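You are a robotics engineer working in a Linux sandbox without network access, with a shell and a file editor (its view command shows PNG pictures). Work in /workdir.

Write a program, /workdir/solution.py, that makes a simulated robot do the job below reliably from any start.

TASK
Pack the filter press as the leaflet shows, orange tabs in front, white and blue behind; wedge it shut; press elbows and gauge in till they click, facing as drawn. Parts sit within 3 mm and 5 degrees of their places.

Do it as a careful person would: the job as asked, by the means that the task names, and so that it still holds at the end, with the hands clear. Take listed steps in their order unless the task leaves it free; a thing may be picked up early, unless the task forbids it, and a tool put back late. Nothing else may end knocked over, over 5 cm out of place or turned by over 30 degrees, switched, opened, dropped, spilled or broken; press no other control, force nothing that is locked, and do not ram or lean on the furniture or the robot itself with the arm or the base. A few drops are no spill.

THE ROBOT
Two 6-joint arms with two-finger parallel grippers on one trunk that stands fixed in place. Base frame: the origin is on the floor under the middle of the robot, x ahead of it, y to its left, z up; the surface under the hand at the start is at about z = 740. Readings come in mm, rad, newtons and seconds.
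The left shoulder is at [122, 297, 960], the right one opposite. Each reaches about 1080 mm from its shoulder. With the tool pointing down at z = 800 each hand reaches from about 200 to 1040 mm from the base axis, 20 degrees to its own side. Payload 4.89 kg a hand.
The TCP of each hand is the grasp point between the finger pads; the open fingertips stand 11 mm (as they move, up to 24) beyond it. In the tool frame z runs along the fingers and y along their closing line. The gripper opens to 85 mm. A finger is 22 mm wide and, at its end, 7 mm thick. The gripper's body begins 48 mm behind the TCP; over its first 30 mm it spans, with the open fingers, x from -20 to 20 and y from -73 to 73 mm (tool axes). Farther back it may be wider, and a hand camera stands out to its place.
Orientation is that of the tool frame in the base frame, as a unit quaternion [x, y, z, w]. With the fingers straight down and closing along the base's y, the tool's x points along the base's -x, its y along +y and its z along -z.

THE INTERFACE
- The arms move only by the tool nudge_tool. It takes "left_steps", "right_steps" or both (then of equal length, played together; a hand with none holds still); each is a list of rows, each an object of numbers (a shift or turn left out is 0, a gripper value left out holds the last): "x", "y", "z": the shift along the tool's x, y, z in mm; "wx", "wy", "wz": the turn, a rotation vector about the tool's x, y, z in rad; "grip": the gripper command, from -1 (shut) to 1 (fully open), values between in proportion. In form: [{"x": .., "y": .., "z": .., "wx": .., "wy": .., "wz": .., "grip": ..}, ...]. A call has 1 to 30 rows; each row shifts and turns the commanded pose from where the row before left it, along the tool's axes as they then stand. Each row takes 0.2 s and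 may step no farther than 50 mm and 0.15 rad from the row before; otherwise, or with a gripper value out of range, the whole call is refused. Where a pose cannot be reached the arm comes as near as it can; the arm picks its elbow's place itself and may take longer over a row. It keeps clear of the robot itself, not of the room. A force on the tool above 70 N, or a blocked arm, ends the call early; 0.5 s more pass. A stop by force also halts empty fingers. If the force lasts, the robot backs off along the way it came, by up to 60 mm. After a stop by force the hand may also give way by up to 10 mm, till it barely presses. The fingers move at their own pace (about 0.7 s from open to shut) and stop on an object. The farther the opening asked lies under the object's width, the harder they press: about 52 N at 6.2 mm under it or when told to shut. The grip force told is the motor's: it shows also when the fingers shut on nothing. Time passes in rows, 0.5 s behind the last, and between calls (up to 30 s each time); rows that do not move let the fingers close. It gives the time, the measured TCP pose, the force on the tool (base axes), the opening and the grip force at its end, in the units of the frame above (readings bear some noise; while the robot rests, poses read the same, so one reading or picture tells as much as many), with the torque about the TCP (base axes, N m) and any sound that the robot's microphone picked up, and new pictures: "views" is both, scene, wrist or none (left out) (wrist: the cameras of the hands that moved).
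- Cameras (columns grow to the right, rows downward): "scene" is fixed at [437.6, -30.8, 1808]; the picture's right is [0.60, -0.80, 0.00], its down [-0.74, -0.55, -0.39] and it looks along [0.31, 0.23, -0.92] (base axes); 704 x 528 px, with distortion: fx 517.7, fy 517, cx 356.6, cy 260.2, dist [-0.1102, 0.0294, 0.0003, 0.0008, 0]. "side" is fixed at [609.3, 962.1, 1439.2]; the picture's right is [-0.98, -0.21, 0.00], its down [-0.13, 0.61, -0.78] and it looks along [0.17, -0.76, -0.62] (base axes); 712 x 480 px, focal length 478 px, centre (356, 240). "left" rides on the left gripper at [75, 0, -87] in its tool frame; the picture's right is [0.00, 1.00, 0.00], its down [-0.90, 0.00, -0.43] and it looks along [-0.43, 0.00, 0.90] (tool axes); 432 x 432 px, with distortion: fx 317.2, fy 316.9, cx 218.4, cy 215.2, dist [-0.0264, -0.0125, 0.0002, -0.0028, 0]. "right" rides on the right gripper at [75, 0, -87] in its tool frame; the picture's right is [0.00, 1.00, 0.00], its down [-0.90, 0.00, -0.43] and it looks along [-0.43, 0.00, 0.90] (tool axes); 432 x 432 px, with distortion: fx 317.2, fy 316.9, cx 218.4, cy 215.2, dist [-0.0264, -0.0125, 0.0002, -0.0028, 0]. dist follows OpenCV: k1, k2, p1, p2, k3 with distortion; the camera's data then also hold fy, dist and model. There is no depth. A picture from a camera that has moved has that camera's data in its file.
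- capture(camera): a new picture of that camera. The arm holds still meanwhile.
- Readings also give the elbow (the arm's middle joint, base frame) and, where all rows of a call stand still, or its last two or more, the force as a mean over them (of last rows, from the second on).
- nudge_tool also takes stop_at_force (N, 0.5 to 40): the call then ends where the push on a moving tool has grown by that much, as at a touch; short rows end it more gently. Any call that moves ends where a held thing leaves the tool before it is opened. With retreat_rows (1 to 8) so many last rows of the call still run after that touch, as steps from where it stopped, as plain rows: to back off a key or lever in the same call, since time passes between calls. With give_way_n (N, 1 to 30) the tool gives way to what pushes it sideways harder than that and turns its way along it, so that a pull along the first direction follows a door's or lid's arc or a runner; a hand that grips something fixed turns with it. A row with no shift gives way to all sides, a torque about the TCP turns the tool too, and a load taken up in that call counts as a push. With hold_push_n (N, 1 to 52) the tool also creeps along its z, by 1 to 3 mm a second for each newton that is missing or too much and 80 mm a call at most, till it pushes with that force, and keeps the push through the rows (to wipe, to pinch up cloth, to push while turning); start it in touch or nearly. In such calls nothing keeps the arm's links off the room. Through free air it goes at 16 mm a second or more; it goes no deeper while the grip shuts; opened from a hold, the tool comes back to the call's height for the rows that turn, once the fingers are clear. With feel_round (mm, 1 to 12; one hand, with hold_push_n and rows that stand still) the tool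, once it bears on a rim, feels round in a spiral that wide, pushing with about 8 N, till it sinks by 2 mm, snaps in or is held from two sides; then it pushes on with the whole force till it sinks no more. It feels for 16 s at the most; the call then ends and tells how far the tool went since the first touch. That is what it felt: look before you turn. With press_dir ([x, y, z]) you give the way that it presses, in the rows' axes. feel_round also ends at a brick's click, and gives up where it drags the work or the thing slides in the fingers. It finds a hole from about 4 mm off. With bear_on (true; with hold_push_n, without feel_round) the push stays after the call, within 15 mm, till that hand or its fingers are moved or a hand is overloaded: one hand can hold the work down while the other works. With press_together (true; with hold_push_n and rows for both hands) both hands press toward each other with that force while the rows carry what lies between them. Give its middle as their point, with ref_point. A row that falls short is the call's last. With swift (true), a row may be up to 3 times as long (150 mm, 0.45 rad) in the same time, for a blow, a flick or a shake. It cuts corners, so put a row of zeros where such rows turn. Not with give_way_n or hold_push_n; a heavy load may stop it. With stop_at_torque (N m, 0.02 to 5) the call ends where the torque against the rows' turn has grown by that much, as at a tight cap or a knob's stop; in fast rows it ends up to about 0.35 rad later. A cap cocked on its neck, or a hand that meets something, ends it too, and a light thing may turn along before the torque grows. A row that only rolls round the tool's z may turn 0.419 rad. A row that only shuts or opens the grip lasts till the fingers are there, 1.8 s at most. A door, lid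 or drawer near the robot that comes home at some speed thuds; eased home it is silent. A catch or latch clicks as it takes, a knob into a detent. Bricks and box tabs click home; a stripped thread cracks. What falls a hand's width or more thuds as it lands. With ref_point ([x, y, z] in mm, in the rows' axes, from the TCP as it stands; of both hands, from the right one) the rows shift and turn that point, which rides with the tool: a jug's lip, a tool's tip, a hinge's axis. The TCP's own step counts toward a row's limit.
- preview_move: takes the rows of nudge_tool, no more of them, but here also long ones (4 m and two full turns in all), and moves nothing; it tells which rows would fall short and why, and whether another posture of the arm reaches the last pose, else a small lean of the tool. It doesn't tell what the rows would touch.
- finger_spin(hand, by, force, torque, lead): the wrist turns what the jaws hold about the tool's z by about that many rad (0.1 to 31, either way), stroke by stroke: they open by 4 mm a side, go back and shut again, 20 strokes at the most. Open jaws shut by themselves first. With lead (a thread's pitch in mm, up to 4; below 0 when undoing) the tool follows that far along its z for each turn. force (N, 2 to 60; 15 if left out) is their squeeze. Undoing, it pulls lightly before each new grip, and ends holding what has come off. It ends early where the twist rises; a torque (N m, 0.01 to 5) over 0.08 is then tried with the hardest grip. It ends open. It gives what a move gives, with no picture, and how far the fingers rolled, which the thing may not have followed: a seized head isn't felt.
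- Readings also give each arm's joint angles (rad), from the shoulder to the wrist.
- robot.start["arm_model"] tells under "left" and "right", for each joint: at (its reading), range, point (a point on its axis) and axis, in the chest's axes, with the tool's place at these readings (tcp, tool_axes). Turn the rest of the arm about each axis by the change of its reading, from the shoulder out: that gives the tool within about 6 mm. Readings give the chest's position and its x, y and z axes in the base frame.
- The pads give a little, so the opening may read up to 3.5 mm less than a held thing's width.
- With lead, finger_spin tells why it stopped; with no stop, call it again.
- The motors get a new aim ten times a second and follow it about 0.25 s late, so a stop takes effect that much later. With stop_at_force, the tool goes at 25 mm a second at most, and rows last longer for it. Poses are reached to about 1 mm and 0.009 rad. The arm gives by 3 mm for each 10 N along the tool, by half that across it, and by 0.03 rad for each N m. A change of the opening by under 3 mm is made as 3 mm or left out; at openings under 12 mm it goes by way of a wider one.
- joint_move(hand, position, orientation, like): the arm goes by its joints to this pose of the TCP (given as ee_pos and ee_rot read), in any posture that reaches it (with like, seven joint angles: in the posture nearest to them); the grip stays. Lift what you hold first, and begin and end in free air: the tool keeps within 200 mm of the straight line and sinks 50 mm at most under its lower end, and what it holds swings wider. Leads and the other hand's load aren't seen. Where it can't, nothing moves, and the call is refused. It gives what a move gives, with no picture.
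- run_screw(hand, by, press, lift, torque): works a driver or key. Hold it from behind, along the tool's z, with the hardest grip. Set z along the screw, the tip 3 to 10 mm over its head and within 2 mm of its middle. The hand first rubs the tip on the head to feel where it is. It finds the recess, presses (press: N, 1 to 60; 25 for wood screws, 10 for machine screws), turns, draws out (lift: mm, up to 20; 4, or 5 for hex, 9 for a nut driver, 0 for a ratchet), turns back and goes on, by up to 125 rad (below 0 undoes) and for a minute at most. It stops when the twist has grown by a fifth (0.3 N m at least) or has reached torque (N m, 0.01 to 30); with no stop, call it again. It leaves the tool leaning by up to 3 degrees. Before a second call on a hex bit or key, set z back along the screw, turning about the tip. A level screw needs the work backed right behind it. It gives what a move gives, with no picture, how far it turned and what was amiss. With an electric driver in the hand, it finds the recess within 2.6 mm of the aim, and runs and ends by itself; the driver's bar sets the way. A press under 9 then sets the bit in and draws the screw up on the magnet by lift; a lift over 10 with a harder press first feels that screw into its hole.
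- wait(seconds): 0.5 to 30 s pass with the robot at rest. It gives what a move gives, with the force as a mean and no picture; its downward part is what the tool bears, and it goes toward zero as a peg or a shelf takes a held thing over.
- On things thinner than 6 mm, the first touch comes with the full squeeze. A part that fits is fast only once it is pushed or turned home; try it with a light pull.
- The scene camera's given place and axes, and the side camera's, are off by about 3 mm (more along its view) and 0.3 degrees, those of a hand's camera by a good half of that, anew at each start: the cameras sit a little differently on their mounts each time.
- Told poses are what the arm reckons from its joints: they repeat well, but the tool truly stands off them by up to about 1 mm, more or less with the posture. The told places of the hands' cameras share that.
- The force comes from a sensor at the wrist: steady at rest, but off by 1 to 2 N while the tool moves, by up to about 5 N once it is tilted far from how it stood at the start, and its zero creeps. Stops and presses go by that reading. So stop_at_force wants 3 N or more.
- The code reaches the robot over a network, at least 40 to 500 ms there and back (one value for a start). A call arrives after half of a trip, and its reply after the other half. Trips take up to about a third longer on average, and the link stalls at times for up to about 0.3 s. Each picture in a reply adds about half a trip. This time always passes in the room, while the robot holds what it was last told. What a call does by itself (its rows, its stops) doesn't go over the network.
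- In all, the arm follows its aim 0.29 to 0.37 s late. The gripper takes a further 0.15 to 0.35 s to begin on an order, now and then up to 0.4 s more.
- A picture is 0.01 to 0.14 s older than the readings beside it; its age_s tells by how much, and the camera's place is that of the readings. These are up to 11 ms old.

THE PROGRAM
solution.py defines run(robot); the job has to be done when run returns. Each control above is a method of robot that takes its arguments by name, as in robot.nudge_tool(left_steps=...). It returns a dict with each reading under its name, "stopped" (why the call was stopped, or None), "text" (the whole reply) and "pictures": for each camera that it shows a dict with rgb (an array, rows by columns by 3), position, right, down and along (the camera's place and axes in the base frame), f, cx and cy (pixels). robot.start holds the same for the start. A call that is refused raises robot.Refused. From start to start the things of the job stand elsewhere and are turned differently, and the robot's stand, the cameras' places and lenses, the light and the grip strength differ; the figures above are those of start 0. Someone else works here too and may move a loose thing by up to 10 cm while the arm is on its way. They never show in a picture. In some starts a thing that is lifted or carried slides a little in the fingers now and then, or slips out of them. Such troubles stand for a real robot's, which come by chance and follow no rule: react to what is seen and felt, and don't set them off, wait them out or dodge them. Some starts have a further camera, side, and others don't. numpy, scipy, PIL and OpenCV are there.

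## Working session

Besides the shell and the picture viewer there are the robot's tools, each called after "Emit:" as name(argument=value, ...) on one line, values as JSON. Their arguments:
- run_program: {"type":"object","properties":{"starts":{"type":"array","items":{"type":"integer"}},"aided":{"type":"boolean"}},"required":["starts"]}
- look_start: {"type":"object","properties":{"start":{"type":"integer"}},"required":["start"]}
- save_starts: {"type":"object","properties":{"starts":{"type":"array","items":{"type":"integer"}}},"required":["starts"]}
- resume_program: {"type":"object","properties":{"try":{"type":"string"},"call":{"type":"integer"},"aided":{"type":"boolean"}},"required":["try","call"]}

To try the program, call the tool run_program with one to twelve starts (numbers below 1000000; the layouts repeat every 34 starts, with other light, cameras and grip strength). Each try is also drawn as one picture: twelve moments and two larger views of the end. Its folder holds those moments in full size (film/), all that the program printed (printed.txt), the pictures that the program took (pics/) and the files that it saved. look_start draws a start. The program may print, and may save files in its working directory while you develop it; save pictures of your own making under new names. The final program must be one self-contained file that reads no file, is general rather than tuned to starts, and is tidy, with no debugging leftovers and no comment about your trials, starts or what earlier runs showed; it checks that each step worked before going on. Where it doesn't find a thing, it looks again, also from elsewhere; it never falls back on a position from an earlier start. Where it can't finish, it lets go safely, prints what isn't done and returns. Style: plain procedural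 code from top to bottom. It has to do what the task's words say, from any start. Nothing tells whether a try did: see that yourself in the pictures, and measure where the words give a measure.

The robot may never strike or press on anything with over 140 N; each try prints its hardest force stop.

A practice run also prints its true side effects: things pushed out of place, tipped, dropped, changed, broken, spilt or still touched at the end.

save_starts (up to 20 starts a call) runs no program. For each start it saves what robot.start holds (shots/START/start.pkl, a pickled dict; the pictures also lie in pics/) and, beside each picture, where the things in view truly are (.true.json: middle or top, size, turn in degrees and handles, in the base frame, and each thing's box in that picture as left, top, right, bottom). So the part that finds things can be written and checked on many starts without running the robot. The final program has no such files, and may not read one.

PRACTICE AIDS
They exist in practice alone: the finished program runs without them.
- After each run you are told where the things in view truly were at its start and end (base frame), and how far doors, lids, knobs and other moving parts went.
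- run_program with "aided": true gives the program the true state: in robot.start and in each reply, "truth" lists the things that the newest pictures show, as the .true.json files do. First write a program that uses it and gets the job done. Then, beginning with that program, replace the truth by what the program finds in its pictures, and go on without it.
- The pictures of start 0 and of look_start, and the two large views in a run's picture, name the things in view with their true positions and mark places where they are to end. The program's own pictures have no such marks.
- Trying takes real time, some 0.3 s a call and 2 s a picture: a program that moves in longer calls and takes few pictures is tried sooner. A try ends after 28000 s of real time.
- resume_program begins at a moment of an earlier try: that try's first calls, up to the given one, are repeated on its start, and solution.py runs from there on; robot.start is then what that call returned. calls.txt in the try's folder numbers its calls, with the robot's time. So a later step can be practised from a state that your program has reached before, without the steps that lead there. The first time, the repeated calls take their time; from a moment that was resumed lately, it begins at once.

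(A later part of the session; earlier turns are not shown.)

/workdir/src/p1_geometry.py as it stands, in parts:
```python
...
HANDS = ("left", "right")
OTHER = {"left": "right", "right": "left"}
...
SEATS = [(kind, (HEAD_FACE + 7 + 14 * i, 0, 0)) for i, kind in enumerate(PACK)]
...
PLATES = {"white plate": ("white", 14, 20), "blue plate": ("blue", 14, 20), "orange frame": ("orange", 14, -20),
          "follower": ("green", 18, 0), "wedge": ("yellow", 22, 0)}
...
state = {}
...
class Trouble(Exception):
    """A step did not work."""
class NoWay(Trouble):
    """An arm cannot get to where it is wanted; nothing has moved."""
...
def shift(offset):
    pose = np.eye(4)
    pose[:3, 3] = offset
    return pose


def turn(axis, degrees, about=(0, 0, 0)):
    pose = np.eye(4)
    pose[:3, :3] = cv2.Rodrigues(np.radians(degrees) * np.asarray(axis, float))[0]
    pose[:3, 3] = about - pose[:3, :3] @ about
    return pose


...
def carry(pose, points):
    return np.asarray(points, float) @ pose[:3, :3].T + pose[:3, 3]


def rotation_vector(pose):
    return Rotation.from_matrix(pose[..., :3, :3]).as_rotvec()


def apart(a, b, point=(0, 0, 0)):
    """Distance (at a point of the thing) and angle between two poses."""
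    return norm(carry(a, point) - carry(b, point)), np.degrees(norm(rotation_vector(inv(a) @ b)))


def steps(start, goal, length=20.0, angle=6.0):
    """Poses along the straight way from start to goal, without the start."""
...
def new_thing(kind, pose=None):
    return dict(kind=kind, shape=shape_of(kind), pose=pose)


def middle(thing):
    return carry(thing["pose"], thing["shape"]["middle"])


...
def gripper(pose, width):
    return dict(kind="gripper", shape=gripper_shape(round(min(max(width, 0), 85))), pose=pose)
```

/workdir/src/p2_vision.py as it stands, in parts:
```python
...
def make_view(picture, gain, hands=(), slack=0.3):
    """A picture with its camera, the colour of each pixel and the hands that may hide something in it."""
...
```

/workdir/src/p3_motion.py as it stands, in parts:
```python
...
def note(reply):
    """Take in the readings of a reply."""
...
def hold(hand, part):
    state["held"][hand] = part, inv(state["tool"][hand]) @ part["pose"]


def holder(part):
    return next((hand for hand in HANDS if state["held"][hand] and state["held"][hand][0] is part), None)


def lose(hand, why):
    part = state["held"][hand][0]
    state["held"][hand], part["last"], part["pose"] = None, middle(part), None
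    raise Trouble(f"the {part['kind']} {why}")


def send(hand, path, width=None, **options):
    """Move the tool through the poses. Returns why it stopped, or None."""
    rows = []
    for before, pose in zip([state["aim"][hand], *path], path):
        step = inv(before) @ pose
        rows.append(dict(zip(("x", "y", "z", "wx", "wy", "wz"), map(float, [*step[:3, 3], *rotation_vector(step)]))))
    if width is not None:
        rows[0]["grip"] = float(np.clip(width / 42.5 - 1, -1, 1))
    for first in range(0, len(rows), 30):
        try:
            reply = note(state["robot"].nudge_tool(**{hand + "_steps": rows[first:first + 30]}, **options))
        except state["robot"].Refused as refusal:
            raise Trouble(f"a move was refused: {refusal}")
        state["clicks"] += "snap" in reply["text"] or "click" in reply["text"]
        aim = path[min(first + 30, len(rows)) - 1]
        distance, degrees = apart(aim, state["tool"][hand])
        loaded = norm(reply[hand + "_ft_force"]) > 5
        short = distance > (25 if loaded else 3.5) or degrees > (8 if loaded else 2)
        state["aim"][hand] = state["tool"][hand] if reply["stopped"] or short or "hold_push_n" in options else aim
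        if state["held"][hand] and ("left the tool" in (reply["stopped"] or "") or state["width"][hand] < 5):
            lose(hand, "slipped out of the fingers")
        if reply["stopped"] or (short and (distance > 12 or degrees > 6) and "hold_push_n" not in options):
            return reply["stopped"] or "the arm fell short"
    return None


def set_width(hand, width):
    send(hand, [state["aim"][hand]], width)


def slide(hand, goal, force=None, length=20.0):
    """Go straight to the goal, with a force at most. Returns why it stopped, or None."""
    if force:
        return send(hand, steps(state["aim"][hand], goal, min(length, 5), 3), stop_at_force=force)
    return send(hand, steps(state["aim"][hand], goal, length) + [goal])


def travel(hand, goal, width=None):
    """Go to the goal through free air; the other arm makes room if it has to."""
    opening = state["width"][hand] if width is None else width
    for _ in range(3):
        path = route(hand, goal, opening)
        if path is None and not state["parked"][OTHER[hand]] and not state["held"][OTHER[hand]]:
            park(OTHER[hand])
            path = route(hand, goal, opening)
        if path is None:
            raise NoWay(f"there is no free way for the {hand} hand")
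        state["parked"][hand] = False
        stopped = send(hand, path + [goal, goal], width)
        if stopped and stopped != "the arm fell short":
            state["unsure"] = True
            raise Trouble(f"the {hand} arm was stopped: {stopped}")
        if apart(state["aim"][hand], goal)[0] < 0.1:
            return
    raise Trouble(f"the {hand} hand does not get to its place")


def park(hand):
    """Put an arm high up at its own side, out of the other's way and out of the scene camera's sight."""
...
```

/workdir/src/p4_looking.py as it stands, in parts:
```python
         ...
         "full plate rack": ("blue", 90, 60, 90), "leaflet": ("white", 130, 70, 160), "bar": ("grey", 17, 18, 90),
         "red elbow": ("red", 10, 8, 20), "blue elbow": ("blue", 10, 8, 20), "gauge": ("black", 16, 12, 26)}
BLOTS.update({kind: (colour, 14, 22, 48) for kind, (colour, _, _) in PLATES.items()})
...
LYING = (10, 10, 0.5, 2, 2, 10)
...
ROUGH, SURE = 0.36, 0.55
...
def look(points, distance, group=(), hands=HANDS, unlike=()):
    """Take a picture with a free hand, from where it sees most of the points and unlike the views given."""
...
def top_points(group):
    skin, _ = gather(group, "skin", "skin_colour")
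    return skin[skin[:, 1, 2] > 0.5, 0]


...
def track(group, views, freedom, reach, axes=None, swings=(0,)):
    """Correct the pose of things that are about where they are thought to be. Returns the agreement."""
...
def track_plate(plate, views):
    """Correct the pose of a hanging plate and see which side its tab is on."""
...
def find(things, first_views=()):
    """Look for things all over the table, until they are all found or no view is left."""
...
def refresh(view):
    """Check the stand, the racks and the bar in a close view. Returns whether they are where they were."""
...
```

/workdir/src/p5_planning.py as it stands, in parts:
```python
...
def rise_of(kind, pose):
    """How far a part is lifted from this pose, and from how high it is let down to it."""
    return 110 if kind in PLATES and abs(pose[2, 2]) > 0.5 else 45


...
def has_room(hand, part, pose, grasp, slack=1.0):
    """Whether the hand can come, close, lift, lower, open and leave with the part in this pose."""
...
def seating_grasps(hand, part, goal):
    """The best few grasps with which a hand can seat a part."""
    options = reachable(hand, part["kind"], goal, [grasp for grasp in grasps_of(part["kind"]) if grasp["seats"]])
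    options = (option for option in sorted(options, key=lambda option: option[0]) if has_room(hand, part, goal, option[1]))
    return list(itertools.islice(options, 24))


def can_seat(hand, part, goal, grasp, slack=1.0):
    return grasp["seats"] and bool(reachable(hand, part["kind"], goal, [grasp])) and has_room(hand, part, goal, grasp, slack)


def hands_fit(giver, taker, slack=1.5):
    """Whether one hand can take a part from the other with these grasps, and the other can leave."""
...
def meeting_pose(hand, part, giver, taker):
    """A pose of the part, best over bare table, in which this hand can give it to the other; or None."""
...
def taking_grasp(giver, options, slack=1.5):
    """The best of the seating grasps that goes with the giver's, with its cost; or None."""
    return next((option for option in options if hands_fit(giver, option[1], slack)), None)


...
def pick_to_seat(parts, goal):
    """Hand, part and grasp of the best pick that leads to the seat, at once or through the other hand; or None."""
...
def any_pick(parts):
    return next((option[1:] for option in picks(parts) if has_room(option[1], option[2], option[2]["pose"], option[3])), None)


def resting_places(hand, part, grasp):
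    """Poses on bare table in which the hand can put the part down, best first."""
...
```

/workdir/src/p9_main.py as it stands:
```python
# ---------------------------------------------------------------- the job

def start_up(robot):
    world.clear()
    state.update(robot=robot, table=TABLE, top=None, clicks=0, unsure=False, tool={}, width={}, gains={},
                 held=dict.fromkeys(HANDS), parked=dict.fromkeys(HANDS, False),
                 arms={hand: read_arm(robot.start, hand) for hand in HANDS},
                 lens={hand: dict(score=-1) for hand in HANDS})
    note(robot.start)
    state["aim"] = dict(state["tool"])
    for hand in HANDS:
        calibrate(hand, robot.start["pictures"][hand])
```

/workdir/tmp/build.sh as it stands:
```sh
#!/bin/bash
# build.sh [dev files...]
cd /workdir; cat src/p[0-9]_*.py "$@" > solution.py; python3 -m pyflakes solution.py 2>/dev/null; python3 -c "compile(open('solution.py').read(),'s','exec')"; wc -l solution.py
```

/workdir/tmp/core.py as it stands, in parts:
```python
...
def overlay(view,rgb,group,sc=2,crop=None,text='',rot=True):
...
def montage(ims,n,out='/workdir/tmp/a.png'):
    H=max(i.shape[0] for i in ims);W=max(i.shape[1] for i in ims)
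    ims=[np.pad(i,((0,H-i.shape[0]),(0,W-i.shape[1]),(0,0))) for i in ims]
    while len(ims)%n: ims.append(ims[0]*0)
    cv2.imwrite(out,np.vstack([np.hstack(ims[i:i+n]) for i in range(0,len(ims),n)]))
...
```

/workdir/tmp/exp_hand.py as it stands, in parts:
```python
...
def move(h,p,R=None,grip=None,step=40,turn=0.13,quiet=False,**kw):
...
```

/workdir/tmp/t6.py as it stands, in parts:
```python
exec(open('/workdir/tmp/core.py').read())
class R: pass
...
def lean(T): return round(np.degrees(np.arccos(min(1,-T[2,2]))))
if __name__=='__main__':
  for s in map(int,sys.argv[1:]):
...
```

```bash
cd /workdir && python3 - <<'EOF'
import re
p='src/p3_motion.py';s=open(p).read()
a=s.index('def send(');b=s.index('def set_width(')
s=s[:a]+'''def send(hand, path, width=None, **options):
    """Move the tool through the poses. Returns why it stopped, or None."""
    for first in range(0, len(path), 30):
        poses = [state["aim"][hand], *path[first:first + 30]]
        moves = [inv(a) @ b for a, b in zip(poses, poses[1:])]
        rows = [dict(zip(("x", "y", "z", "wx", "wy", "wz"), map(float, [*move[:3, 3], *rotation_vector(move)]))) for move in moves]
        if width is not None and first == 0:
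            rows[0]["grip"] = float(np.clip(width / 42.5 - 1, -1, 1))
        try:
            reply = note(state["robot"].nudge_tool(**{hand + "_steps": rows}, **options))
        except state["robot"].Refused as refusal:
            raise Trouble(f"a move was refused: {refusal}")
        state["clicks"] += "snap" in reply["text"] or "click" in reply["text"]
        tool, stopped = state["tool"][hand], reply["stopped"]
        distance, degrees = apart(poses[-1], tool)
        if stopped and "row's line" in stopped:
            line = [pose for a, b in zip(poses, poses[1:]) for pose in [a, *steps(a, b, 0.3)]]
            state["aim"][hand] = min(line, key=lambda pose: sum(apart(pose, tool)))
        elif stopped or "hold_push_n" in options:
            state["aim"][hand] = tool
        elif norm(reply[hand + "_ft_force"]) > 4.5 and distance < 25 or distance < 1.4 and degrees < 0.8:
            state["aim"][hand] = poses[-1]
        else:
            state["aim"][hand] = tool
            stopped = "the arm fell short" if distance > 12 or degrees > 6 else None
        if state["held"][hand] and ("left the tool" in (stopped or "") or state["width"][hand] < 5):
            lose(hand, "slipped out of the fingers")
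        if stopped:
            return stopped
    return None


'''+s[b:]
s=s.replace('''        if apart(state["aim"][hand], goal)[0] < 0.1:
            return
''','''        if not stopped:
            return
''')
open(p,'w').write(s)
EOF
cat > src/p6_handling.py <<'EOF'


# ---------------------------------------------------------------- handling

def seat_pose(seat, offset=(0, 0, 0)):
    return state["stand"]["pose"] @ shift(np.add(seat, offset))


def tool_for(hand, pose):
    """Where the tool is when the part in it has this pose."""
    return pose @ inv(state["held"][hand][1])


def grasp_now(hand):
    return dict(state["grasp"][hand], pose=inv(state["held"][hand][1]))


def measure(hand, views):
    """See how the part sits in the fingers."""
    part = state["held"][hand][0]
    before, axes = part["pose"], state["tool"][hand] @ shift((0, 0, 20)) @ turn(X, 90)
    freedom = (3, 3, 0.6, 1, 1, 5) if part["kind"] in PLATES else (3, 3, 0.8, 4, 4, 6)
    if track([part], views, freedom, 10, axes, range(-24, 25, 8)) < SURE - 0.1:
        part["pose"] = before
        if not state["held"][OTHER[hand]]:
            views = [*views, look(carry(before, part["shape"]["skin"][:, 0]), 200, [part], unlike=views)]
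        if track([part], views, freedom, 22, axes, range(-60, 61, 10)) < SURE - 0.1:
            part["pose"] = before
            raise Trouble(f"the {part['kind']} is not made out in the {hand} hand")
    hold(hand, part)


def recheck(part, views):
    """Correct the pose of a resting part, and of the things around it. Returns whether it is still there."""
    if not refresh(views[-1]):
        raise Trouble("something on the table has been moved")
    before = part["pose"]
    if part["kind"] in PLATES and part.get("on"):
        score = track_plate(part, views)
    else:
        score = track([part], views, LYING, 10, swings=(0, -15, 15))
    if score < SURE - 0.1:
        part["pose"] = before
    return score >= SURE - 0.1


def close_on(hand, part, grasp):
    """Go in from close by, shut the fingers and feel whether the part is between them."""
    tool = part["pose"] @ grasp["pose"]
    slide(hand, tool @ shift((0, 0, -50)))
    if slide(hand, tool, 7) and apart(tool, state["tool"][hand])[0] > 3:
        problem = "met something on its way to"
    else:
        set_width(hand, 0)
        if abs(state["width"][hand] - grasp["width"]) < 3:
            state["grasp"][hand] = grasp
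            return
        problem = "missed"
        set_width(hand, grasp["opening"])
    slide(hand, tool @ BACK)
    raise Trouble(f"the {hand} hand {problem} the {part['kind']}")


def let_go(hand):
    state["held"][hand] = None
    set_width(hand, state["grasp"][hand]["opening"])
    slide(hand, state["aim"][hand] @ BACK, 15)


def take(hand, part, grasp):
    """Pick a part up, if it is still as the grasp was planned for."""
    park(OTHER[hand])
    travel(hand, part["pose"] @ grasp["pose"] @ BACK, grasp["opening"])
    before = part["pose"]
    if not recheck(part, [photograph(hand)]):
        part["last"], part["pose"] = middle(part), None
        raise Trouble(f"the {part['kind']} is not where it was")
    distance, degrees = apart(before, part["pose"], part["shape"]["middle"])
    if distance > 7 or degrees > 10 or not has_room(hand, part, part["pose"], grasp, 0):
        return
    close_on(hand, part, grasp)
    hold(hand, part)
    part["on"] = None
    lifted = shift(Z * rise_of(part["kind"], part["pose"])) @ state["aim"][hand]
    if slide(hand, lifted, 15):
        let_go(hand)
        part["last"], part["pose"] = middle(part), None
        raise Trouble(f"the {part['kind']} is caught on something")
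    if part["kind"] not in PLATES:
        measure(hand, [photograph(hand)])


def hand_over(hand, part, goal):
    """Pass the part to the other hand, so that this can seat it. Returns whether there is a way to."""
    other = OTHER[hand]
    seating = seating_grasps(other, part, goal)
    taker = taking_grasp(grasp_now(hand), seating, 2.5) or taking_grasp(grasp_now(hand), seating, 1)
    pose = meeting_pose(hand, part, grasp_now(hand), taker[1]) if taker else None
    if pose is None:
        return False
    grasp = taker[1]
    travel(hand, tool_for(hand, pose))
    travel(other, part["pose"] @ grasp["pose"] @ BACK, grasp["opening"])
    views = [photograph(hand), photograph(other)]
    measure(hand, views)
    if hands_fit(grasp_now(hand), grasp, 0.3):
        close_on(other, part, grasp)
        hold(other, part)
        let_go(hand)
        measure(other, [photograph(hand), photograph(other)])
    return True


def lower(hand, pose, force):
    """Let the held part down to a pose. If it meets something on the way, lift it again."""
    above = state["aim"][hand]
    if slide(hand, tool_for(hand, pose), force) and state["held"][hand][0]["pose"][2, 3] > pose[2, 3] + 2.5:
        slide(hand, above)
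        raise Trouble(f"the {state['held'][hand][0]['kind']} met something on its way down")


def lay_down(hand, part, goal):
    """Put the part on bare table, so that it can be taken in a way that leads to its seat."""
    held_at, chosen = part["pose"], None
    for part["pose"] in itertools.islice(resting_places(hand, part, grasp_now(hand)), 30):
        chosen = part["pose"] if chosen is None else chosen
        if pick_to_seat([part], goal):
            chosen = part["pose"]
            break
    part["pose"] = held_at
    if chosen is None:
        raise NoWay(f"there is no place to put the {part['kind']} down")
    travel(hand, tool_for(hand, shift(Z * 45) @ chosen))
    measure(hand, [photograph(hand)])
    lower(hand, shift(Z * 0.5) @ chosen, 5)
    let_go(hand)
    part["pose"] = chosen


def hover(hand, part, seat, offset):
    """Bring the part over its seat and measure both. Returns whether the grasp is still fit to seat it."""
    park(OTHER[hand])
    travel(hand, tool_for(hand, seat_pose(seat, offset)))
    view = photograph(hand)
    measure(hand, [view])
    if not refresh(view):
        raise Trouble("something on the table has been moved")
    if not can_seat(hand, part, seat_pose(seat), grasp_now(hand), 0):
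        return False
    slide(hand, tool_for(hand, seat_pose(seat, offset)))
    return True


def hang(hand, plate, seat):
    """Let a plate down onto the rails a little behind its seat and slide it up to the pack; the wedge goes straight in."""
    gap = 0 if plate["kind"] == "wedge" else 5
    if hover(hand, plate, seat, (gap, 0, 110)):
        if gap:
            lower(hand, seat_pose(seat, (gap, 0, 0.5)), 8)
            slide(hand, tool_for(hand, seat_pose(seat, (-1.5, 0, 0.5))), 6, 1.5)
        else:
            lower(hand, seat_pose(seat, (0, 0, -4)), 25)
        let_go(hand)
        plate.update(pose=seat_pose(seat), on=state["stand"])


def press_in(hand, part, seat):
    """Feel a fitting into its socket and press until it clicks."""
    if hover(hand, part, seat, (0, 0, 25)):
        clicks = state["clicks"]
        slide(hand, tool_for(hand, seat_pose(seat)), 4, 2)
        down = list(map(float, -state["aim"][hand][2, :3]))
        send(hand, [state["aim"][hand]] * 3, hold_push_n=52, feel_round=4, press_dir=down)
        let_go(hand)
        part.update(pose=seat_pose(seat), on=state["stand"], clicked=state["clicks"] > clicks)
EOF
python3 - <<'EOF'
p='/workdir/src/p9_main.py';s=open(p).read()
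s=s.replace('tool={}, width={}, gains={},','tool={}, width={}, gains={}, grasp={},')
s+='''

def survey():
    things = [new_thing(kind) for kind in ("stand", "leaflet", "full frame rack", "full plate rack", "bar", "red elbow", "blue elbow", "gauge")]
    world.extend(things)
    state["stand"] = things[0]
    find(things)
    for thing in things:
        if thing["pose"] is None and thing["kind"] not in ("bar", "leaflet"):
            raise Trouble(f"the {thing['kind']} is not found")


def is_seated(hand, part, seat):
    """Look whether a part that has been put in its seat is there."""
    views = [photograph(hand)]
    if not refresh(views[0]):
        raise Trouble("something on the table has been moved")
    if part["kind"] in PLATES:
        score = track_plate(part, views)
    else:
        views.append(look(top_points([part]), 190, [part], unlike=views))
        score = track([part], views, (1, 1, 4, 2, 2, 8), 5, swings=(0, -10, 10))
    distance, degrees = apart(part["pose"], seat_pose(seat), part["shape"]["middle"])
    print(part["kind"], hand, round(score, 2), round(distance, 1), round(degrees, 1), part.get("clicked", ""))
    return score > SURE - 0.1 and distance < 2.5 and degrees < 4


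def install(kind, seat):
    """Bring a part of this kind to its seat, whatever state it is in."""
    parts = [thing for thing in world if thing["kind"] == kind and not thing.get("seated")]
    for _ in range(12):
        try:
            hand, goal = holder(parts[0]), seat_pose(seat)
            lost = [part for part in parts if part["pose"] is None]
            if lost:
                find(lost)
            elif not hand:
                pick = pick_to_seat(parts, goal) or any_pick(parts)
                if not pick:
                    raise NoWay(f"the {kind} cannot be picked up")
                try:
                    take(*pick)
                finally:
                    parts = [pick[1]] if pick[1].get("on") is None else parts
            elif can_seat(hand, parts[0], goal, grasp_now(hand), 0):
                (hang if kind in PLATES else press_in)(hand, parts[0], seat)
                if not holder(parts[0]) and (is_seated(hand, parts[0], seat) or True):
                    parts[0]["seated"] = True
                    return
            elif not hand_over(hand, parts[0], goal):
                lay_down(hand, parts[0], goal)
        except Trouble as trouble:
            print(trouble)
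    raise Trouble(f"the {kind} does not get to its place")


def run(robot):
    start_up(robot)
    try:
        survey()
        for kind, seat in SEATS:
            install(kind, seat)
    except Trouble as trouble:
        print(f"Not finished: {trouble}.")
    for hand in HANDS:
        park(hand)
'''
open(p,'w').write(s)
EOF
cat > tmp/dev_log.py <<'EOF'


# ---- development logging (not part of the final program)
import pickle as _pk, time as _tm, traceback as _tb
_D = dict(call=0, depth=0, views={}, n=0, truth={})
_F = open("log.txt", "w")
def _log(*a):
    print(f"[{_D['call']:3d} {state.get('reply', {}).get('t', 0):5.0f}s {_tm.process_time():4.0f}c]" + " " * _D["depth"], *a, file=_F, flush=True)
def _r(v, n=1): return np.round(np.asarray(v, float), n).tolist()
def _p(T): return None if T is None else f"{_r(T[:3,3])} yaw {np.degrees(np.arctan2(T[1,0],T[0,0])):.1f} z {_r(T[:3,2],2)}"
def _s(a):
    if isinstance(a, dict): return a.get("kind") or (f"grasp(w{a['width']} o{a['opening']} c{a['cost']:.1f})" if "opening" in a else f"v{a.get('id')}")
    if isinstance(a, np.ndarray): return _p(a) if a.shape == (4, 4) else (_r(a) if a.size < 5 else "pts")
    if isinstance(a, (list, tuple)): return "[" + ",".join(str(_s(x)) for x in a[:3]) + "]"
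    return round(a, 2) if isinstance(a, float) else a
class _Robot:
    def __init__(self, r): self.r, self.start, self.Refused = r, r.start, r.Refused
    def _t(self, rep):
        if rep.get("truth"): _D["truth"][_D["call"]] = rep["truth"]
    def capture(self, **k):
        rep = self.r.capture(**k); _D["call"] += 1; self._t(rep); return rep
    def nudge_tool(self, **k):
        rep = self.r.nudge_tool(**k); _D["call"] += 1; self._t(rep); h = "left" if "left_steps" in k else "right"
        extra = [l for l in rep["text"].split("\n") if not l.startswith(("left_", "right_", "chest", "t:", "left joints", "right joints", "truth"))]
        _log(" >", h, len(k[h + "_steps"]), {a: b for a, b in k.items() if not a.endswith(("steps", "dir"))} or "", rep[h + "_ee_pos"], "F", rep[h + "_ft_force"], "w", rep[h + "_width"], *[e[:260] for e in extra])
        return rep
def _snap(tag, group, views, score):
    _D["n"] += 1
    _D.setdefault("fits", []).append(dict(n=_D["n"], tag=tag, score=score, views=[v.get("id") for v in views], group=[next((i for i, t in enumerate(world) if t is g), None) for g in group],
        world=[(t["kind"], t["pose"]) for t in world]))
    return _D["n"]
def _wrap(name):
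    f = globals()[name]
    def g(*a, **k):
        _log(name, *[_s(x) for x in a]); _D["depth"] += 1
        try:
            r = f(*a, **k)
        except Trouble as e:
            _log("!!", e); raise
        finally:
            _D["depth"] -= 1
        if r is not None and name != "look": _log(" =", _s(r))
        return r
    globals()[name] = g
def _wrapfit(name):
    f = globals()[name]
    def g(x, views, *a, **k):
        grp = x if isinstance(x, list) else [x]; before = grp[0]["pose"]; r = f(x, views, *a, **k); P = grp[0]["pose"]
        d = "" if before is None or P is None else f"moved {_r(inv(before)[:3,:3] @ (carry(P, grp[0]['shape']['middle']) - carry(before, grp[0]['shape']['middle'])))} {_r(np.degrees(rotation_vector(inv(before) @ P)))}"
        _log(f"#{_snap(name, grp, views, r)}", name, grp[0]["kind"], _s(views), _s(r), d, "->", _p(P)); return r
    globals()[name] = g
_photograph, _run = photograph, run
def photograph(camera):
    v = _photograph(camera); v["id"] = _D["call"]
    _D["views"][v["id"]] = dict({k: v[k] for k in ("pose", "focal", "centre", "dist", "size", "slack")}, camera=camera, gain=np.median(state["gains"][camera], axis=0) if state["gains"][camera] else np.ones(3),
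        tools=dict(state["tool"]), widths=dict(state["width"]))
    _log("photo", camera); return v
for _n in "inspect find take hand_over lay_down hang press_in install is_seated look park lower let_go close_on pick_to_seat any_pick look_again refind finish_pressing".split():
    if _n in globals(): _wrap(_n)
for _n in "track seek unpack_rack".split():
    if _n in globals(): _wrapfit(_n)
_agreement = agreement
def agreement(group, views):
    r = _agreement(group, views)
    if _tb.extract_stack(limit=2)[0].name == "inspect": _log(f"#{_snap('inspect', group, views, r)}", "agreement", group[0]["kind"], _s(views), _s(r), _p(group[0]["pose"]))
    return r
def run(robot):
    try:
        _run(_Robot(robot))
    finally:
        _log("end", {h: round(state["lens"][h]["score"], 2) for h in HANDS})
        _D["top"] = state["top"]
        _pk.dump(_D, open("dev.pkl", "wb"))
EOF
cat > tmp/rv.py <<'EOF'
# rv.py RUN n1 n2 ... : overlays of logged fits ; vN shows a plain view
exec(open('/workdir/tmp/core.py').read())
def load(run):
    global RUN,D
    RUN=glob.glob(f'/workdir/runs/{int(run):03d}_*')[0];D=pickle.load(open(RUN+'/dev.pkl','rb'));return D
def getview(i):
    m=D['views'][i];f=[f for k in (i,i+1) for f in glob.glob(f"{RUN}/pics/{k:03d}_{m['camera']}.png")][0];rgb=cv2.imread(f)[...,::-1]
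    v=make_view(dict(rgb=rgb,along=Z,down=Y,position=X,f=1,cx=0,cy=0),m['gain'],[gripper(m['tools'][h],m['widths'][h]) for h in HANDS]);v.update(m,rgb=rgb,id=i);return v
def getfit(n):
    f=[f for f in D['fits'] if f['n']==n][0];world[:]=[new_thing(k,p) for k,p in f['world']];return f,[world[i] for i in f['group']],[getview(i) for i in f['views']]
if __name__=='__main__' and sys.argv[0].endswith('rv.py'):
    load(sys.argv[1]);ims=[]
    for a in sys.argv[2:]:
        if a[0]=='v':
            v=getview(int(a[1:]));im=np.ascontiguousarray(v['rgb'][...,::-1]);im=np.ascontiguousarray(im[::-1,::-1]) if len(im)==432 else im;ims.append(cv2.putText(im,a,(4,14),0,.5,(0,255,255),1));continue
        f,g,vs=getfit(int(a.rstrip('w')));small=g[0]['kind'] in('gauge','red elbow','blue elbow') and a[-1]!='w'
        for v in vs: ims.append(overlay(v,v['rgb'],g,2 if small else 1,216 if small else None,f"#{a} v{v['id']} {f['tag']} {f['score'] and round(f['score'],2)}"))
    montage(ims,min(len(ims),4 if len(ims)!=6 else 3))
EOF
tmp/build.sh tmp/dev_log.py
```

```text
1616 solution.py
```

Emit:
run_program(starts=[0], aided=true)

```text
start 0: the program ran to its end; ended at 360 s after 137 calls; force stops 0; side effects: fp frame3 is still touched; picture: runs/009_start0/film.png
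truly, at the start (base frame, mm): filter press stand middle [650.0, 129.0, 793.0], turned 85.0 degrees; white filter plate middle [855.0, -152.0, 812.0], turned -91.0 degrees; orange cake frame middle [789.0, 396.0, 812.0], turned -92.0 degrees; blue wash plate middle [855.0, -190.0, 812.0], turned -91.0 degrees; orange cake frame middle [790.0, 434.0, 812.0], turned -92.0 degrees; white filter plate middle [856.0, -114.0, 812.0], turned 89.0 degrees; orange cake frame middle [791.0, 472.0, 812.0], turned 88.0 degrees; blue wash plate middle [857.0, -76.0, 812.0], turned -91.0 degrees; orange cake frame middle [793.0, 510.0, 812.0], turned -92.0 degrees; white filter plate middle [858.0, 0.0, 812.0], turned -91.0 degrees; orange cake frame middle [794.0, 548.0, 812.0], turned -92.0 degrees; blue wash plate middle [858.0, -38.0, 812.0], turned -91.0 degrees; press follower middle [795.0, 586.0, 812.0], turned -92.0 degrees; closing wedge middle [854.0, -228.0, 812.0], turned -91.0 degrees; red feed elbow middle [895.0, 173.0, 747.0], turned 86.0 degrees; blue filtrate elbow middle [659.0, 549.0, 747.0], turned 77.0 degrees
truly, at the end (base frame, mm): filter press stand middle [650.0, 129.0, 793.0], turned 85.0 degrees; white filter plate middle [650.0, 107.0, 812.0], turned 85.0 degrees; orange cake frame middle [789.0, 396.0, 812.0], turned -92.0 degrees; blue wash plate middle [647.0, 79.0, 812.0], turned 85.0 degrees; orange cake frame middle [266.0, 665.0, 1061.0], turned 140.0 degrees; white filter plate middle [645.0, 51.0, 812.0], turned 85.0 degrees; orange cake frame middle [791.0, 472.0, 812.0], turned 88.0 degrees; blue wash plate middle [858.0, -76.0, 812.0], turned -91.0 degrees; orange cake frame middle [647.0, 93.0, 812.0], turned 85.0 degrees;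 white filter plate middle [860.0, 0.0, 812.0], turned -91.0 degrees; orange cake frame middle [646.0, 65.0, 812.0], turned 85.0 degrees; blue wash plate middle [859.0, -38.0, 812.0], turned -91.0 degrees; press follower middle [795.0, 586.0, 812.0], turned -92.0 degrees; closing wedge middle [855.0, -228.0, 812.0], turned -91.0 degrees; red feed elbow middle [895.0, 173.0, 747.0], turned 86.0 degrees; blue filtrate elbow middle [659.0, 549.0, 747.0], turned 77.0 degrees
white plate right 0.9 0.9 0.4 
orange frame left 0.77 0.6 0.8 
blue plate right 0.8 0.9 0.4 
orange frame left 0.78 0.8 0.9 
white plate right 0.86 1.0 0.3 
something on the table has been moved
something on the table has been moved
something on the table has been moved
something on the table has been moved
something on the table has been moved
something on the table has been moved
something on the table has been moved
something on the table has been moved
something on the table has been moved
something on the table has been moved
something on the table has been moved
Not finished: the orange frame does not get to its place.
```

```bash
cd /workdir; grep -v '  >' runs/009_start0/log.txt | cut -c1-190 | sed -n '1,75p'; echo ...; grep -v '  >' runs/009_start0/log.txt | cut -c1-190 | grep -n "moved$" | head -2
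```

```text
[  0     0s    1c] find [stand,leaflet,full frame rack]
[  0     0s    1c]  park left
[  1     4s    1c]  park right
[  3     9s    1c]  photo scene
[  3     9s    3c]  #1 seek stand [v3] 0.78  -> [647.7, 120.4, 740.0] yaw 85.2 z [0.0, 0.0, 1.0]
[  3     9s    3c]  #2 seek leaflet [v3] 0.79  -> [965.6, 192.7, 740.0] yaw -92.7 z [0.0, -0.0, 1.0]
[  3     9s    4c]  #3 seek full frame rack [v3] 0.79  -> [790.3, 482.2, 740.0] yaw 88.4 z [0.0, 0.0, 1.0]
[  3     9s    5c]  #4 seek full plate rack [v3] 0.83  -> [854.1, -122.2, 740.0] yaw 88.8 z [0.0, 0.0, 1.0]
[  3     9s    5c]  #5 seek bar [v3] 0.84  -> [635.0, 395.1, 740.0] yaw 89.7 z [-0.0, 0.0, 1.0]
[  3     9s    5c]  #6 seek red elbow [v3] 0.84  -> [884.9, 176.5, 748.4] yaw 82.4 z [0.99, -0.13, 0.0]
[  3     9s    6c]  #7 seek blue elbow [v3] 0.7  -> [649.1, 553.1, 748.4] yaw 76.9 z [0.97, -0.23, 0.0]
[  3     9s    6c]  #8 seek gauge [v3] 0.79  -> [585.4, 403.5, 748.6] yaw -11.9 z [-0.21, -0.98, 0.0]
[  3     9s    6c]  inspect stand
[  3     9s    6c]   look pts 306.94 [stand]
[  5    19s    6c]    photo left
[  5    19s    6c]   look pts 306.94 [stand]
[  7    22s    6c]    photo left
[  7    22s    7c]   #9 agreement stand [v5,v7] 0.74 [650.0, 128.2, 739.3] yaw 85.3 z [0.0, 0.0, 1.0]
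[  7    22s    7c]   = True
[  7    22s    7c]  inspect leaflet
[  7    22s    7c]   = True
[  7    22s    7c]  inspect full frame rack
[  7    22s    7c]   look pts 281.4 [full frame rack]
[  9    29s    7c]    photo left
[  9    29s    7c]   look pts 281.4 [full frame rack]
[ 12    38s    7c]    photo left
[ 12    38s    7c]   #10 agreement full frame rack [v9,v12] 0.7 [793.2, 490.5, 740.1] yaw 88.3 z [-0.0, -0.0, 1.0]
[ 12    38s    7c]   #11 track orange frame [v9,v12] 0.73 moved [-0.6, -0.1, -0.4] [-0.1, 0.8, -0.1] -> [790.6, 393.9, 739.7] yaw 88.2 z [-0.0, 0.01, 1.0]
[ 12    38s    7c]   #12 track orange frame [v9,v12] 0.85 moved [0.7, 0.1, -0.6] [0.2, -0.7, -0.1] -> [790.6, 394.0, 739.5] yaw -91.8 z [-0.0, 0.01, 1.0]
[ 12    38s    7c]   #13 track orange frame [v9,v12] 0.72 moved [-0.4, -0.1, -0.3] [-0.2, 0.8, -0.0] -> [791.9, 432.2, 739.8] yaw 88.3 z [-0.0, 0.01, 1.0]
[ 12    38s    7c]   #14 track orange frame [v9,v12] 0.85 moved [0.4, -0.0, -0.5] [0.3, -0.4, 0.1] -> [791.8, 432.7, 739.7] yaw -91.6 z [-0.0, 0.01, 1.0]
[ 12    38s    7c]   #15 track orange frame [v9,v12] 0.9 moved [0.0, 0.1, -0.4] [-0.1, -0.1, -0.0] -> [792.7, 471.7, 739.7] yaw 88.3 z [-0.0, -0.0, 1.0]
[ 12    38s    7c]   #16 track orange frame [v9,v12] 0.76 moved [-0.0, -0.1, -0.3] [0.1, 0.2, -0.1] -> [792.8, 471.8, 739.8] yaw -91.8 z [-0.0, -0.0, 1.0]
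[ 12    38s    7c]   #17 track orange frame [v9,v12] 0.77 moved [0.3, 0.0, -0.2] [-0.3, -0.7, 0.1] -> [794.1, 510.7, 739.9] yaw 88.4 z [-0.01, -0.01, 1.0]
[ 12    38s    7c]   #18 track orange frame [v9,v12] 0.9 moved [-0.3, -0.0, -0.3] [0.3, 0.5, 0.1] -> [794.2, 510.5, 739.9] yaw -91.7 z [-0.01, -0.01, 1.0]
[ 12    38s    7c]   #19 track orange frame [v9,v12] 0.73 moved [0.5, -0.0, -0.2] [-0.2, -1.2, -0.0] -> [795.2, 549.5, 739.9] yaw 88.3 z [-0.0, -0.02, 1.0]
[ 12    38s    7c]   #20 track orange frame [v9,v12] 0.87 moved [-0.4, -0.1, -0.3] [0.2, 0.5, 0.0] -> [795.1, 548.5, 739.8] yaw -91.7 z [-0.0, -0.01, 1.0]
[ 12    38s    8c]   #21 track follower [v9,v12] 0.59 moved [0.5, 0.1, -0.5] [-0.1, -0.2, 0.1] -> [796.1, 586.2, 739.7] yaw 88.4 z [-0.0, -0.0, 1.0]
[ 12    38s    8c]   #22 track orange frame [v9,v12] 0.86 moved [0.1, 0.0, -0.2] [-0.0, -0.0, 0.0] -> [790.7, 393.9, 739.3] yaw -91.7 z [-0.0, 0.01, 1.0]
[ 12    38s    8c]   #23 track orange frame [v9,v12] 0.74 moved [-0.1, -0.1, -0.2] [0.0, 0.2, 0.0] -> [790.7, 393.6, 739.3] yaw 88.3 z [-0.0, 0.02, 1.0]
[ 12    38s    8c]   #24 track orange frame [v9,v12] 0.85 moved [0.0, 0.1, -0.1] [0.1, 0.0, 0.0] -> [792.0, 432.6, 739.5] yaw -91.6 z [-0.01, 0.01, 1.0]
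[ 12    38s    8c]   #25 track orange frame [v9,v12] 0.72 moved [-0.1, -0.2, -0.1] [-0.0, 0.4, -0.1] -> [792.0, 432.2, 739.6] yaw 88.3 z [-0.0, 0.01, 1.0]
[ 12    38s    8c]   #26 track orange frame [v9,v12] 0.91 moved [-0.0, -0.0, -0.2] [-0.1, -0.0, 0.0] -> [792.8, 471.7, 739.5] yaw 88.3 z [-0.0, -0.0, 1.0]
[ 12    38s    8c]   #27 track orange frame [v9,v12] 0.76 moved [-0.0, 0.0, -0.2] [0.0, 0.2, -0.0] -> [792.8, 471.9, 739.5] yaw -91.8 z [-0.0, -0.01, 1.0]
[ 12    38s    8c]   #28 track orange frame [v9,v12] 0.9 moved [0.0, 0.1, -0.1] [0.2, -0.0, 0.0] -> [794.4, 510.5, 739.7] yaw -91.6 z [-0.01, -0.01, 1.0]
[ 12    38s    8c]   #29 track orange frame [v9,v12] 0.77 moved [-0.0, -0.1, -0.1] [-0.1, -0.2, 0.1] -> [794.4, 510.7, 739.7] yaw 88.4 z [-0.01, -0.01, 1.0]
[ 12    38s    8c]   #30 track orange frame [v9,v12] 0.87 moved [-0.0, 0.0, -0.1] [0.1, 0.0, -0.0] -> [795.2, 548.6, 739.7] yaw -91.7 z [-0.01, -0.01, 1.0]
[ 12    38s    8c]   #31 track orange frame [v9,v12] 0.74 moved [0.2, -0.1, -0.1] [-0.1, -0.7, -0.0] -> [795.3, 549.6, 739.7] yaw 88.3 z [-0.01, -0.02, 1.0]
[ 12    38s    8c]   #32 track follower [v9,v12] 0.59 moved [0.1, -0.1, -0.2] [-0.1, -0.0, 0.0] -> [796.3, 586.3, 739.5] yaw 88.4 z [-0.0, -0.0, 1.0]
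[ 12    38s    8c]   #33 unpack_rack frame rack [v9,v12] None moved [0.0, 0.0, 0.0] [-0.0, 0.0, 0.0] -> [793.2, 490.5, 740.1] yaw 88.3 z [-0.0, -0.0, 1.0]
[ 12    38s    8c]   = True
[ 12    38s    8c]  inspect full plate rack
[ 12    38s    8c]   look pts 294.1 [full plate rack]
[ 14    45s    8c]    photo right
[ 14    45s    8c]   look pts 294.1 [full plate rack]
[ 16    48s    8c]    photo right
[ 16    48s    9c]   #34 agreement full plate rack [v14,v16] 0.72 [856.0, -112.8, 739.4] yaw 89.1 z [-0.0, 0.0, 1.0]
[ 16    48s    9c]   #35 track wedge [v14,v16] 0.76 moved [0.0, 0.2, -0.4] [-0.1, 0.6, -0.0] -> [854.0, -227.5, 739.0] yaw 89.1 z [-0.0, 0.01, 1.0]
[ 16    48s    9c]   #36 track blue plate [v14,v16] 0.54 moved [0.3, 0.4, -0.0] [0.0, 0.2, -0.3] -> [854.3, -188.8, 739.4] yaw 88.8 z [0.0, 0.0, 1.0]
[ 16    48s    9c]   #37 track blue plate [v14,v16] 0.69 moved [-0.2, -0.4, -0.1] [-0.1, -0.1, -0.2] -> [854.3, -188.7, 739.2] yaw -91.2 z [0.0, 0.0, 1.0]
[ 16    48s    9c]   #38 track white plate [v14,v16] 0.75 moved [-0.0, 0.2, -0.1] [-0.1, -0.1, -0.3] -> [855.4, -150.8, 739.3] yaw 88.8 z [-0.0, -0.0, 1.0]
[ 16    48s    9c]   #39 track white plate [v14,v16] 0.87 moved [-0.0, -0.2, -0.1] [0.1, -0.1, -0.1] -> [855.2, -150.9, 739.3] yaw -91.0 z [-0.0, 0.0, 1.0]
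[ 16    48s    9c]   #40 track white plate [v14,v16] 0.85 moved [-0.1, 0.1, -0.3] [-0.1, 0.1, -0.1] -> [856.0, -112.9, 739.1] yaw 88.9 z [-0.0, 0.0, 1.0]
[ 16    48s    9c]   #41 track white plate [v14,v16] 0.67 moved [0.1, -0.2, -0.1] [0.1, -0.1, -0.1] -> [855.9, -113.0, 739.2] yaw -91.0 z [-0.0, 0.0, 1.0]
[ 16    48s    9c]   #42 track blue plate [v14,v16] 0.73 moved [0.1, 0.2, -0.1] [-0.1, -0.8, -0.1] -> [856.5, -73.7, 739.3] yaw 89.0 z [-0.0, -0.01, 1.0]
[ 16    48s    9c]   #43 track blue plate [v14,v16] 0.85 moved [-0.2, -0.2, -0.2] [0.1, 0.6, 0.1] -> [856.5, -73.9, 739.1] yaw -90.9 z [-0.0, -0.01, 1.0]
[ 16    48s    9c]   #44 track blue plate [v14,v16] 0.64 moved [0.4, -0.2, -0.3] [-0.2, -1.2, 0.0] -> [857.6, -34.9, 739.1] yaw 89.1 z [-0.0, -0.02, 1.0]
[ 16    48s    9c]   #45 track blue plate [v14,v16] 0.8 moved [-0.5, 0.2, -0.4] [0.1, 1.0, 0.1] -> [857.6, -35.2, 738.9] yaw -90.9 z [-0.0, -0.02, 1.0]
[ 16    48s    9c]   #46 track white plate [v14,v16] 0.47 moved [0.5, -0.1, -0.4] [-0.3, -1.1, -0.1] -> [858.3, 2.9, 739.0] yaw 89.0 z [-0.01, -0.02, 1.0]
[ 16    48s    9c]   #47 track white plate [v14,v16] 0.6 moved [-0.6, 0.2, -0.5] [0.2, 0.9, 0.1] -> [858.2, 2.9, 738.8] yaw -90.9 z [-0.0, -0.02, 1.0]
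[ 16    48s   10c]   #48 track wedge [v14,v16] 0.79 moved [-0.6, -0.1, -0.2] [0.0, 0.8, 0.0] -> [854.1, -229.1, 738.8] yaw 89.1 z [-0.0, 0.02, 1.0]
[ 16    48s   10c]   #49 track blue plate [v14,v16] 0.66 moved [0.0, -0.0, -0.1] [-0.1, -0.0, -0.0] -> [854.2, -188.8, 739.1] yaw -91.2 z [0.0, 0.0, 1.0]
[ 16    48s   10c]   #50 track blue plate [v14,v16] 0.51 moved [0.0, 0.0, -0.1] [-0.0, 0.0, -0.0] -> [854.3, -188.8, 739.2] yaw 88.8 z [0.0, 0.0, 1.0]
[ 16    48s   10c]   #51 track white plate [v14,v16] 0.87 moved [0.0, 0.1, -0.1] [0.1, -0.0, -0.0] -> [855.4, -150.9, 739.3] yaw -91.1 z [-0.0, 0.0, 1.0]
[ 16    48s   10c]   #52 track white plate [v14,v16] 0.74 moved [-0.1, -0.0, -0.1] [-0.1, -0.1, -0.2] -> [855.4, -150.8, 739.3] yaw 88.8 z [-0.0, -0.0, 1.0]
...
255:[116   331s   19c]   !! something on the table has been moved
262:[118   333s   20c]   !! something on the table has been moved
```

```bash
cd /workdir && cut -c1-220 runs/009_start0/log.txt | sed -n '95,165p'; echo ...; grep -v '  >' runs/009_start0/log.txt | cut -c1-190 | sed -n '238,256p'
```

```text
[ 16    48s   10c]  inspect bar
[ 16    48s   10c]   look pts 247.93 [bar]
[ 17    48s   10c]     > left 9  [647.5, 386.9, 910.9] F [0.3, 0.3, 0.0] w 85.2
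[ 18    53s   10c]    photo left
[ 18    53s   10c]   #62 agreement bar [v18] 0.92 [637.8, 399.1, 739.9] yaw 90.0 z [-0.0, 0.0, 1.0]
[ 18    53s   10c]   = True
[ 18    53s   10c]  inspect red elbow
[ 18    53s   10c]   look pts 195.71 [red elbow]
[ 19    53s   11c]     > left 18  [839.6, 160.3, 843.7] F [0.3, 1.7, 0.4] w 85.2
[ 20    58s   11c]    photo left
[ 20    58s   11c]   #63 seek red elbow [v20] 0.95 moved [7.9, -1.8, 2.4] [0.4, 3.4, -0.1] -> [887.7, 183.7, 747.7] yaw 85.9 z [1.0, -0.07, 0.0]
[ 20    58s   11c]   look pts 195.71 [red elbow]
[ 20    58s   11c]    park left
[ 21    58s   11c]      > left 22  [277.6, 680.3, 1109.7] F [-0.2, -0.3, 0.2] w 85.2
[ 22    64s   11c]     > right 22  [834.5, 157.6, 837.0] F [0.6, -0.7, -0.3] w 85.2
[ 23    70s   11c]    photo right
[ 23    70s   11c]   #64 agreement red elbow [v20,v23] 0.75 [887.6, 183.5, 747.6] yaw 86.1 z [1.0, -0.07, 0.01]
[ 23    70s   11c]   = True
[ 23    70s   11c]  inspect blue elbow
[ 23    70s   11c]   look pts 195.71 [blue elbow]
[ 24    70s   11c]     > left 14  [656.5, 511.1, 854.9] F [-0.5, 0.3, 0.1] w 85.2
[ 25    74s   11c]    photo left
[ 25    74s   12c]   #65 seek blue elbow [v25] 0.91 moved [8.5, -1.9, 1.5] [-0.0, 0.1, -0.1] -> [652.6, 561.2, 747.7] yaw 76.9 z [0.97, -0.23, 0.0]
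[ 25    74s   12c]   look pts 195.71 [blue elbow]
[ 26    74s   12c]     > left 30  [590.5, 560.9, 829.9] F [1.3, 0.3, 0.4] w 85.2
[ 27    82s   12c]     > left 1  [590.5, 560.8, 829.9] F [1.3, 0.3, 0.3] w 85.2
[ 28    83s   12c]    photo left
[ 28    83s   12c]   #66 agreement blue elbow [v25,v28] 0.85 [652.8, 561.1, 747.9] yaw 77.2 z [0.98, -0.22, -0.0]
[ 28    83s   12c]   = True
[ 28    83s   12c]  inspect gauge
[ 28    83s   12c]   look pts 205.34 [gauge]
[ 29    83s   12c]     > left 8  [521.8, 396.1, 852.7] F [0.6, 0.8, 0.5] w 85.2
[ 30    86s   12c]    photo left
[ 30    86s   13c]   #67 seek gauge [v30] 0.91 moved [1.4, -0.6, -7.8] [0.1, 0.6, 0.4] -> [588.1, 410.9, 748.0] yaw -11.2 z [-0.19, -0.98, -0.0]
[ 30    86s   13c]   look pts 205.34 [gauge]
[ 31    86s   13c]     > left 9  [589.3, 385.4, 867.0] F [-1.1, -0.5, -0.2] w 85.2
[ 32    90s   13c]    photo left
[ 32    90s   13c]   #68 agreement gauge [v30,v32] 0.88 [588.0, 411.1, 748.2] yaw -10.9 z [-0.19, -0.98, -0.01]
[ 32    90s   13c]   = True
[ 32    90s   13c] install white plate [-78.0,0,0]
[ 32    90s   13c]  pick_to_seat [white plate,white plate,white plate] [643.6, 50.5, 739.4] yaw 85.3 z [0.0, 0.0, 1.0]
[ 32    90s   13c]   = [right,white plate,grasp(w18 o31 c0.3)]
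[ 32    90s   13c]  take right white plate grasp(w18 o31 c0.3)
[ 32    90s   13c]   park left
[ 33    90s   13c]     > left 14  [276.8, 679.5, 1109.2] F [0.3, 0.0, -0.4] w 85.2
[ 34    94s   13c]    > right 9  [836.0, -108.2, 928.1] F [0.0, 0.4, -0.6] w 30.8
[ 35    97s   13c]   photo right
[ 35    97s   13c]   #69 track plate rack [v35] 0.69 moved [-2.5, -2.4, 0.1] [0.0, -0.0, 0.1] -> [858.4, -115.4, 739.5] yaw 89.2 z [-0.0, 0.0, 1.0]
[ 35    97s   13c]   #70 track white plate [v35] 0.53 moved [0.6, -0.1, 0.0] [-0.2, -0.7, -0.2] -> [858.8, -114.2, 739.0] yaw 88.8 z [-0.01, -0.01, 1.0]
[ 35    97s   13c]   #71 track white plate [v35] 0.46 moved [-0.6, 0.2, -0.0] [0.1, 0.9, -0.1] -> [858.8, -114.0, 739.0] yaw -91.0 z [-0.01, -0.01, 1.0]
[ 35    97s   13c]   close_on right white plate grasp(w18 o31 c0.3)
[ 36    97s   13c]     > right 2  [837.9, -111.3, 913.6] F [0.2, 0.4, 0.0] w 30.8
[ 37    99s   13c]     > right 11 {'stop_at_force': 7} [838.6, -110.8, 862.1] F [0.3, -0.1, 0.3] w 30.8
[ 38   102s   13c]     > right 1  [838.3, -110.7, 862.0] F [-1.2, 0.1, 0.4] w 18.0
[ 39   104s   13c]    > right 22 {'stop_at_force': 15} [837.6, -110.1, 972.4] F [0.0, 0.3, -1.2] w 18.0
[ 39   109s   13c]  hang right white plate [-78.0,0,0]
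[ 39   109s   13c]   park left
[ 40   109s   13c]    > right 9  [625.0, 63.4, 972.0] F [0.0, -0.2, -1.0] w 18.0
[ 41   112s   13c]   photo right
[ 41   112s   14c]   #72 track white plate [v41] 0.71 moved [-0.5, -0.6, 1.6] [-0.4, -0.4, -0.3] -> [645.5, 57.1, 850.6] yaw 84.7 z [-0.01, -0.0, 1.0]
[ 41   112s   14c]   #73 track stand [v41] 0.81 moved [-1.4, -2.1, -0.0] [-0.0, 0.0, 0.0] -> [652.0, 126.6, 739.3] yaw 85.3 z [0.0, 0.0, 1.0]
[ 41   112s   14c]   #74 track bar [v41] 0.98 moved [0.0, -1.1, 0.0] [0.0, 0.0, 0.1] -> [638.9, 399.1, 739.9] yaw 90.1 z [-0.0, 0.0, 1.0]
[ 42   112s   14c]    > right 2  [626.3, 60.0, 970.7] F [-0.4, 0.1, -0.8] w 18.0
[ 42   114s   14c]   lower right [646.0, 53.9, 739.9] yaw 85.3 z [0.0, 0.0, 1.0] 8
[ 43   114s   14c]     > right 22 {'stop_at_force': 8} [625.3, 59.4, 861.9] F [-0.3, 0.2, 2.7] w 18.0
[ 44   119s   14c]    > right 4 {'stop_at_force': 6} [625.5, 55.8, 862.4] F [-1.1, 2.3, 4.1] w 18.0
[ 44   121s   14c]   let_go right
[ 45   121s   14c]     > right 1  [625.4, 55.7, 862.3] F [-0.2, -0.4, 0.2] w 30.8
[ 46   123s   14c]     > right 13 {'stop_at_force': 15} [626.8, 54.8, 925.4] F [-0.3, -0.4, -0.3] w 30.8
[ 46   126s   14c]  is_seated right white plate [-78.0,0,0]
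[ 47   126s   14c]   photo right
...
[107   301s   18c] install orange frame [-8.0,0,0]
[107   301s   18c]  pick_to_seat [orange frame,orange frame,orange frame] [651.7, 118.9, 739.4] yaw 85.2 z [0.0, 0.0, 1.0]
[107   301s   18c]   = [left,orange frame,grasp(w18 o31 c0.0)]
[107   301s   18c]  take left orange frame grasp(w18 o31 c0.0)
[107   301s   18c]   park right
[110   312s   19c]   photo left
[110   312s   19c]   #116 track frame rack [v110] 0.79 moved [0.8, 0.2, -0.0] [-0.0, 0.0, 0.1] -> [792.4, 490.7, 739.9] yaw 88.3 z [-0.0, 0.0, 1.0]
[110   312s   19c]   #117 track bar [v110] 0.77 moved [0.0, 0.6, -0.0] [-0.0, 0.0, -0.0] -> [639.0, 410.1, 739.9] yaw 89.9 z [-0.0, 0.0, 1.0]
[110   312s   19c]   #118 track orange frame [v110] 0.82 moved [-0.2, -0.1, -0.1] [0.0, 0.4, -0.2] -> [791.1, 433.6, 739.2] yaw -91.7 z [-0.01, -0.0, 1.0]
[110   312s   19c]   #119 track orange frame [v110] 0.71 moved [0.3, 0.0, -0.0] [0.0, -0.9, -0.1] -> [791.2, 434.4, 739.3] yaw 88.3 z [-0.01, -0.01, 1.0]
[110   312s   19c]   close_on left orange frame grasp(w18 o31 c0.0)
[114   324s   19c]  hang left orange frame [-8.0,0,0]
[114   324s   19c]   park right
[116   331s   19c]   photo left
[116   331s   19c]   #120 track orange frame [v116] 0.66 moved [-1.2, -0.6, -0.4] [-0.3, 0.5, -0.1] -> [651.7, 122.5, 848.4] yaw 85.2 z [-0.0, 0.01, 1.0]
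[116   331s   19c]   #121 track stand [v116] 0.41 moved [1.1, 1.3, 0.0] [0.0, 0.0, -0.1] -> [651.2, 128.1, 739.4] yaw 85.1 z [0.0, 0.0, 1.0]
[116   331s   19c]   #122 track plate rack [v116] 0.72 moved [-2.3, -0.3, 0.0] [-0.0, -0.0, -0.1] -> [858.6, -114.5, 739.6] yaw 88.9 z [-0.0, 0.0, 1.0]
[116   331s   19c]   !! something on the table has been moved
[116   331s   19c]  hang left orange frame [-8.0,0,0]
```

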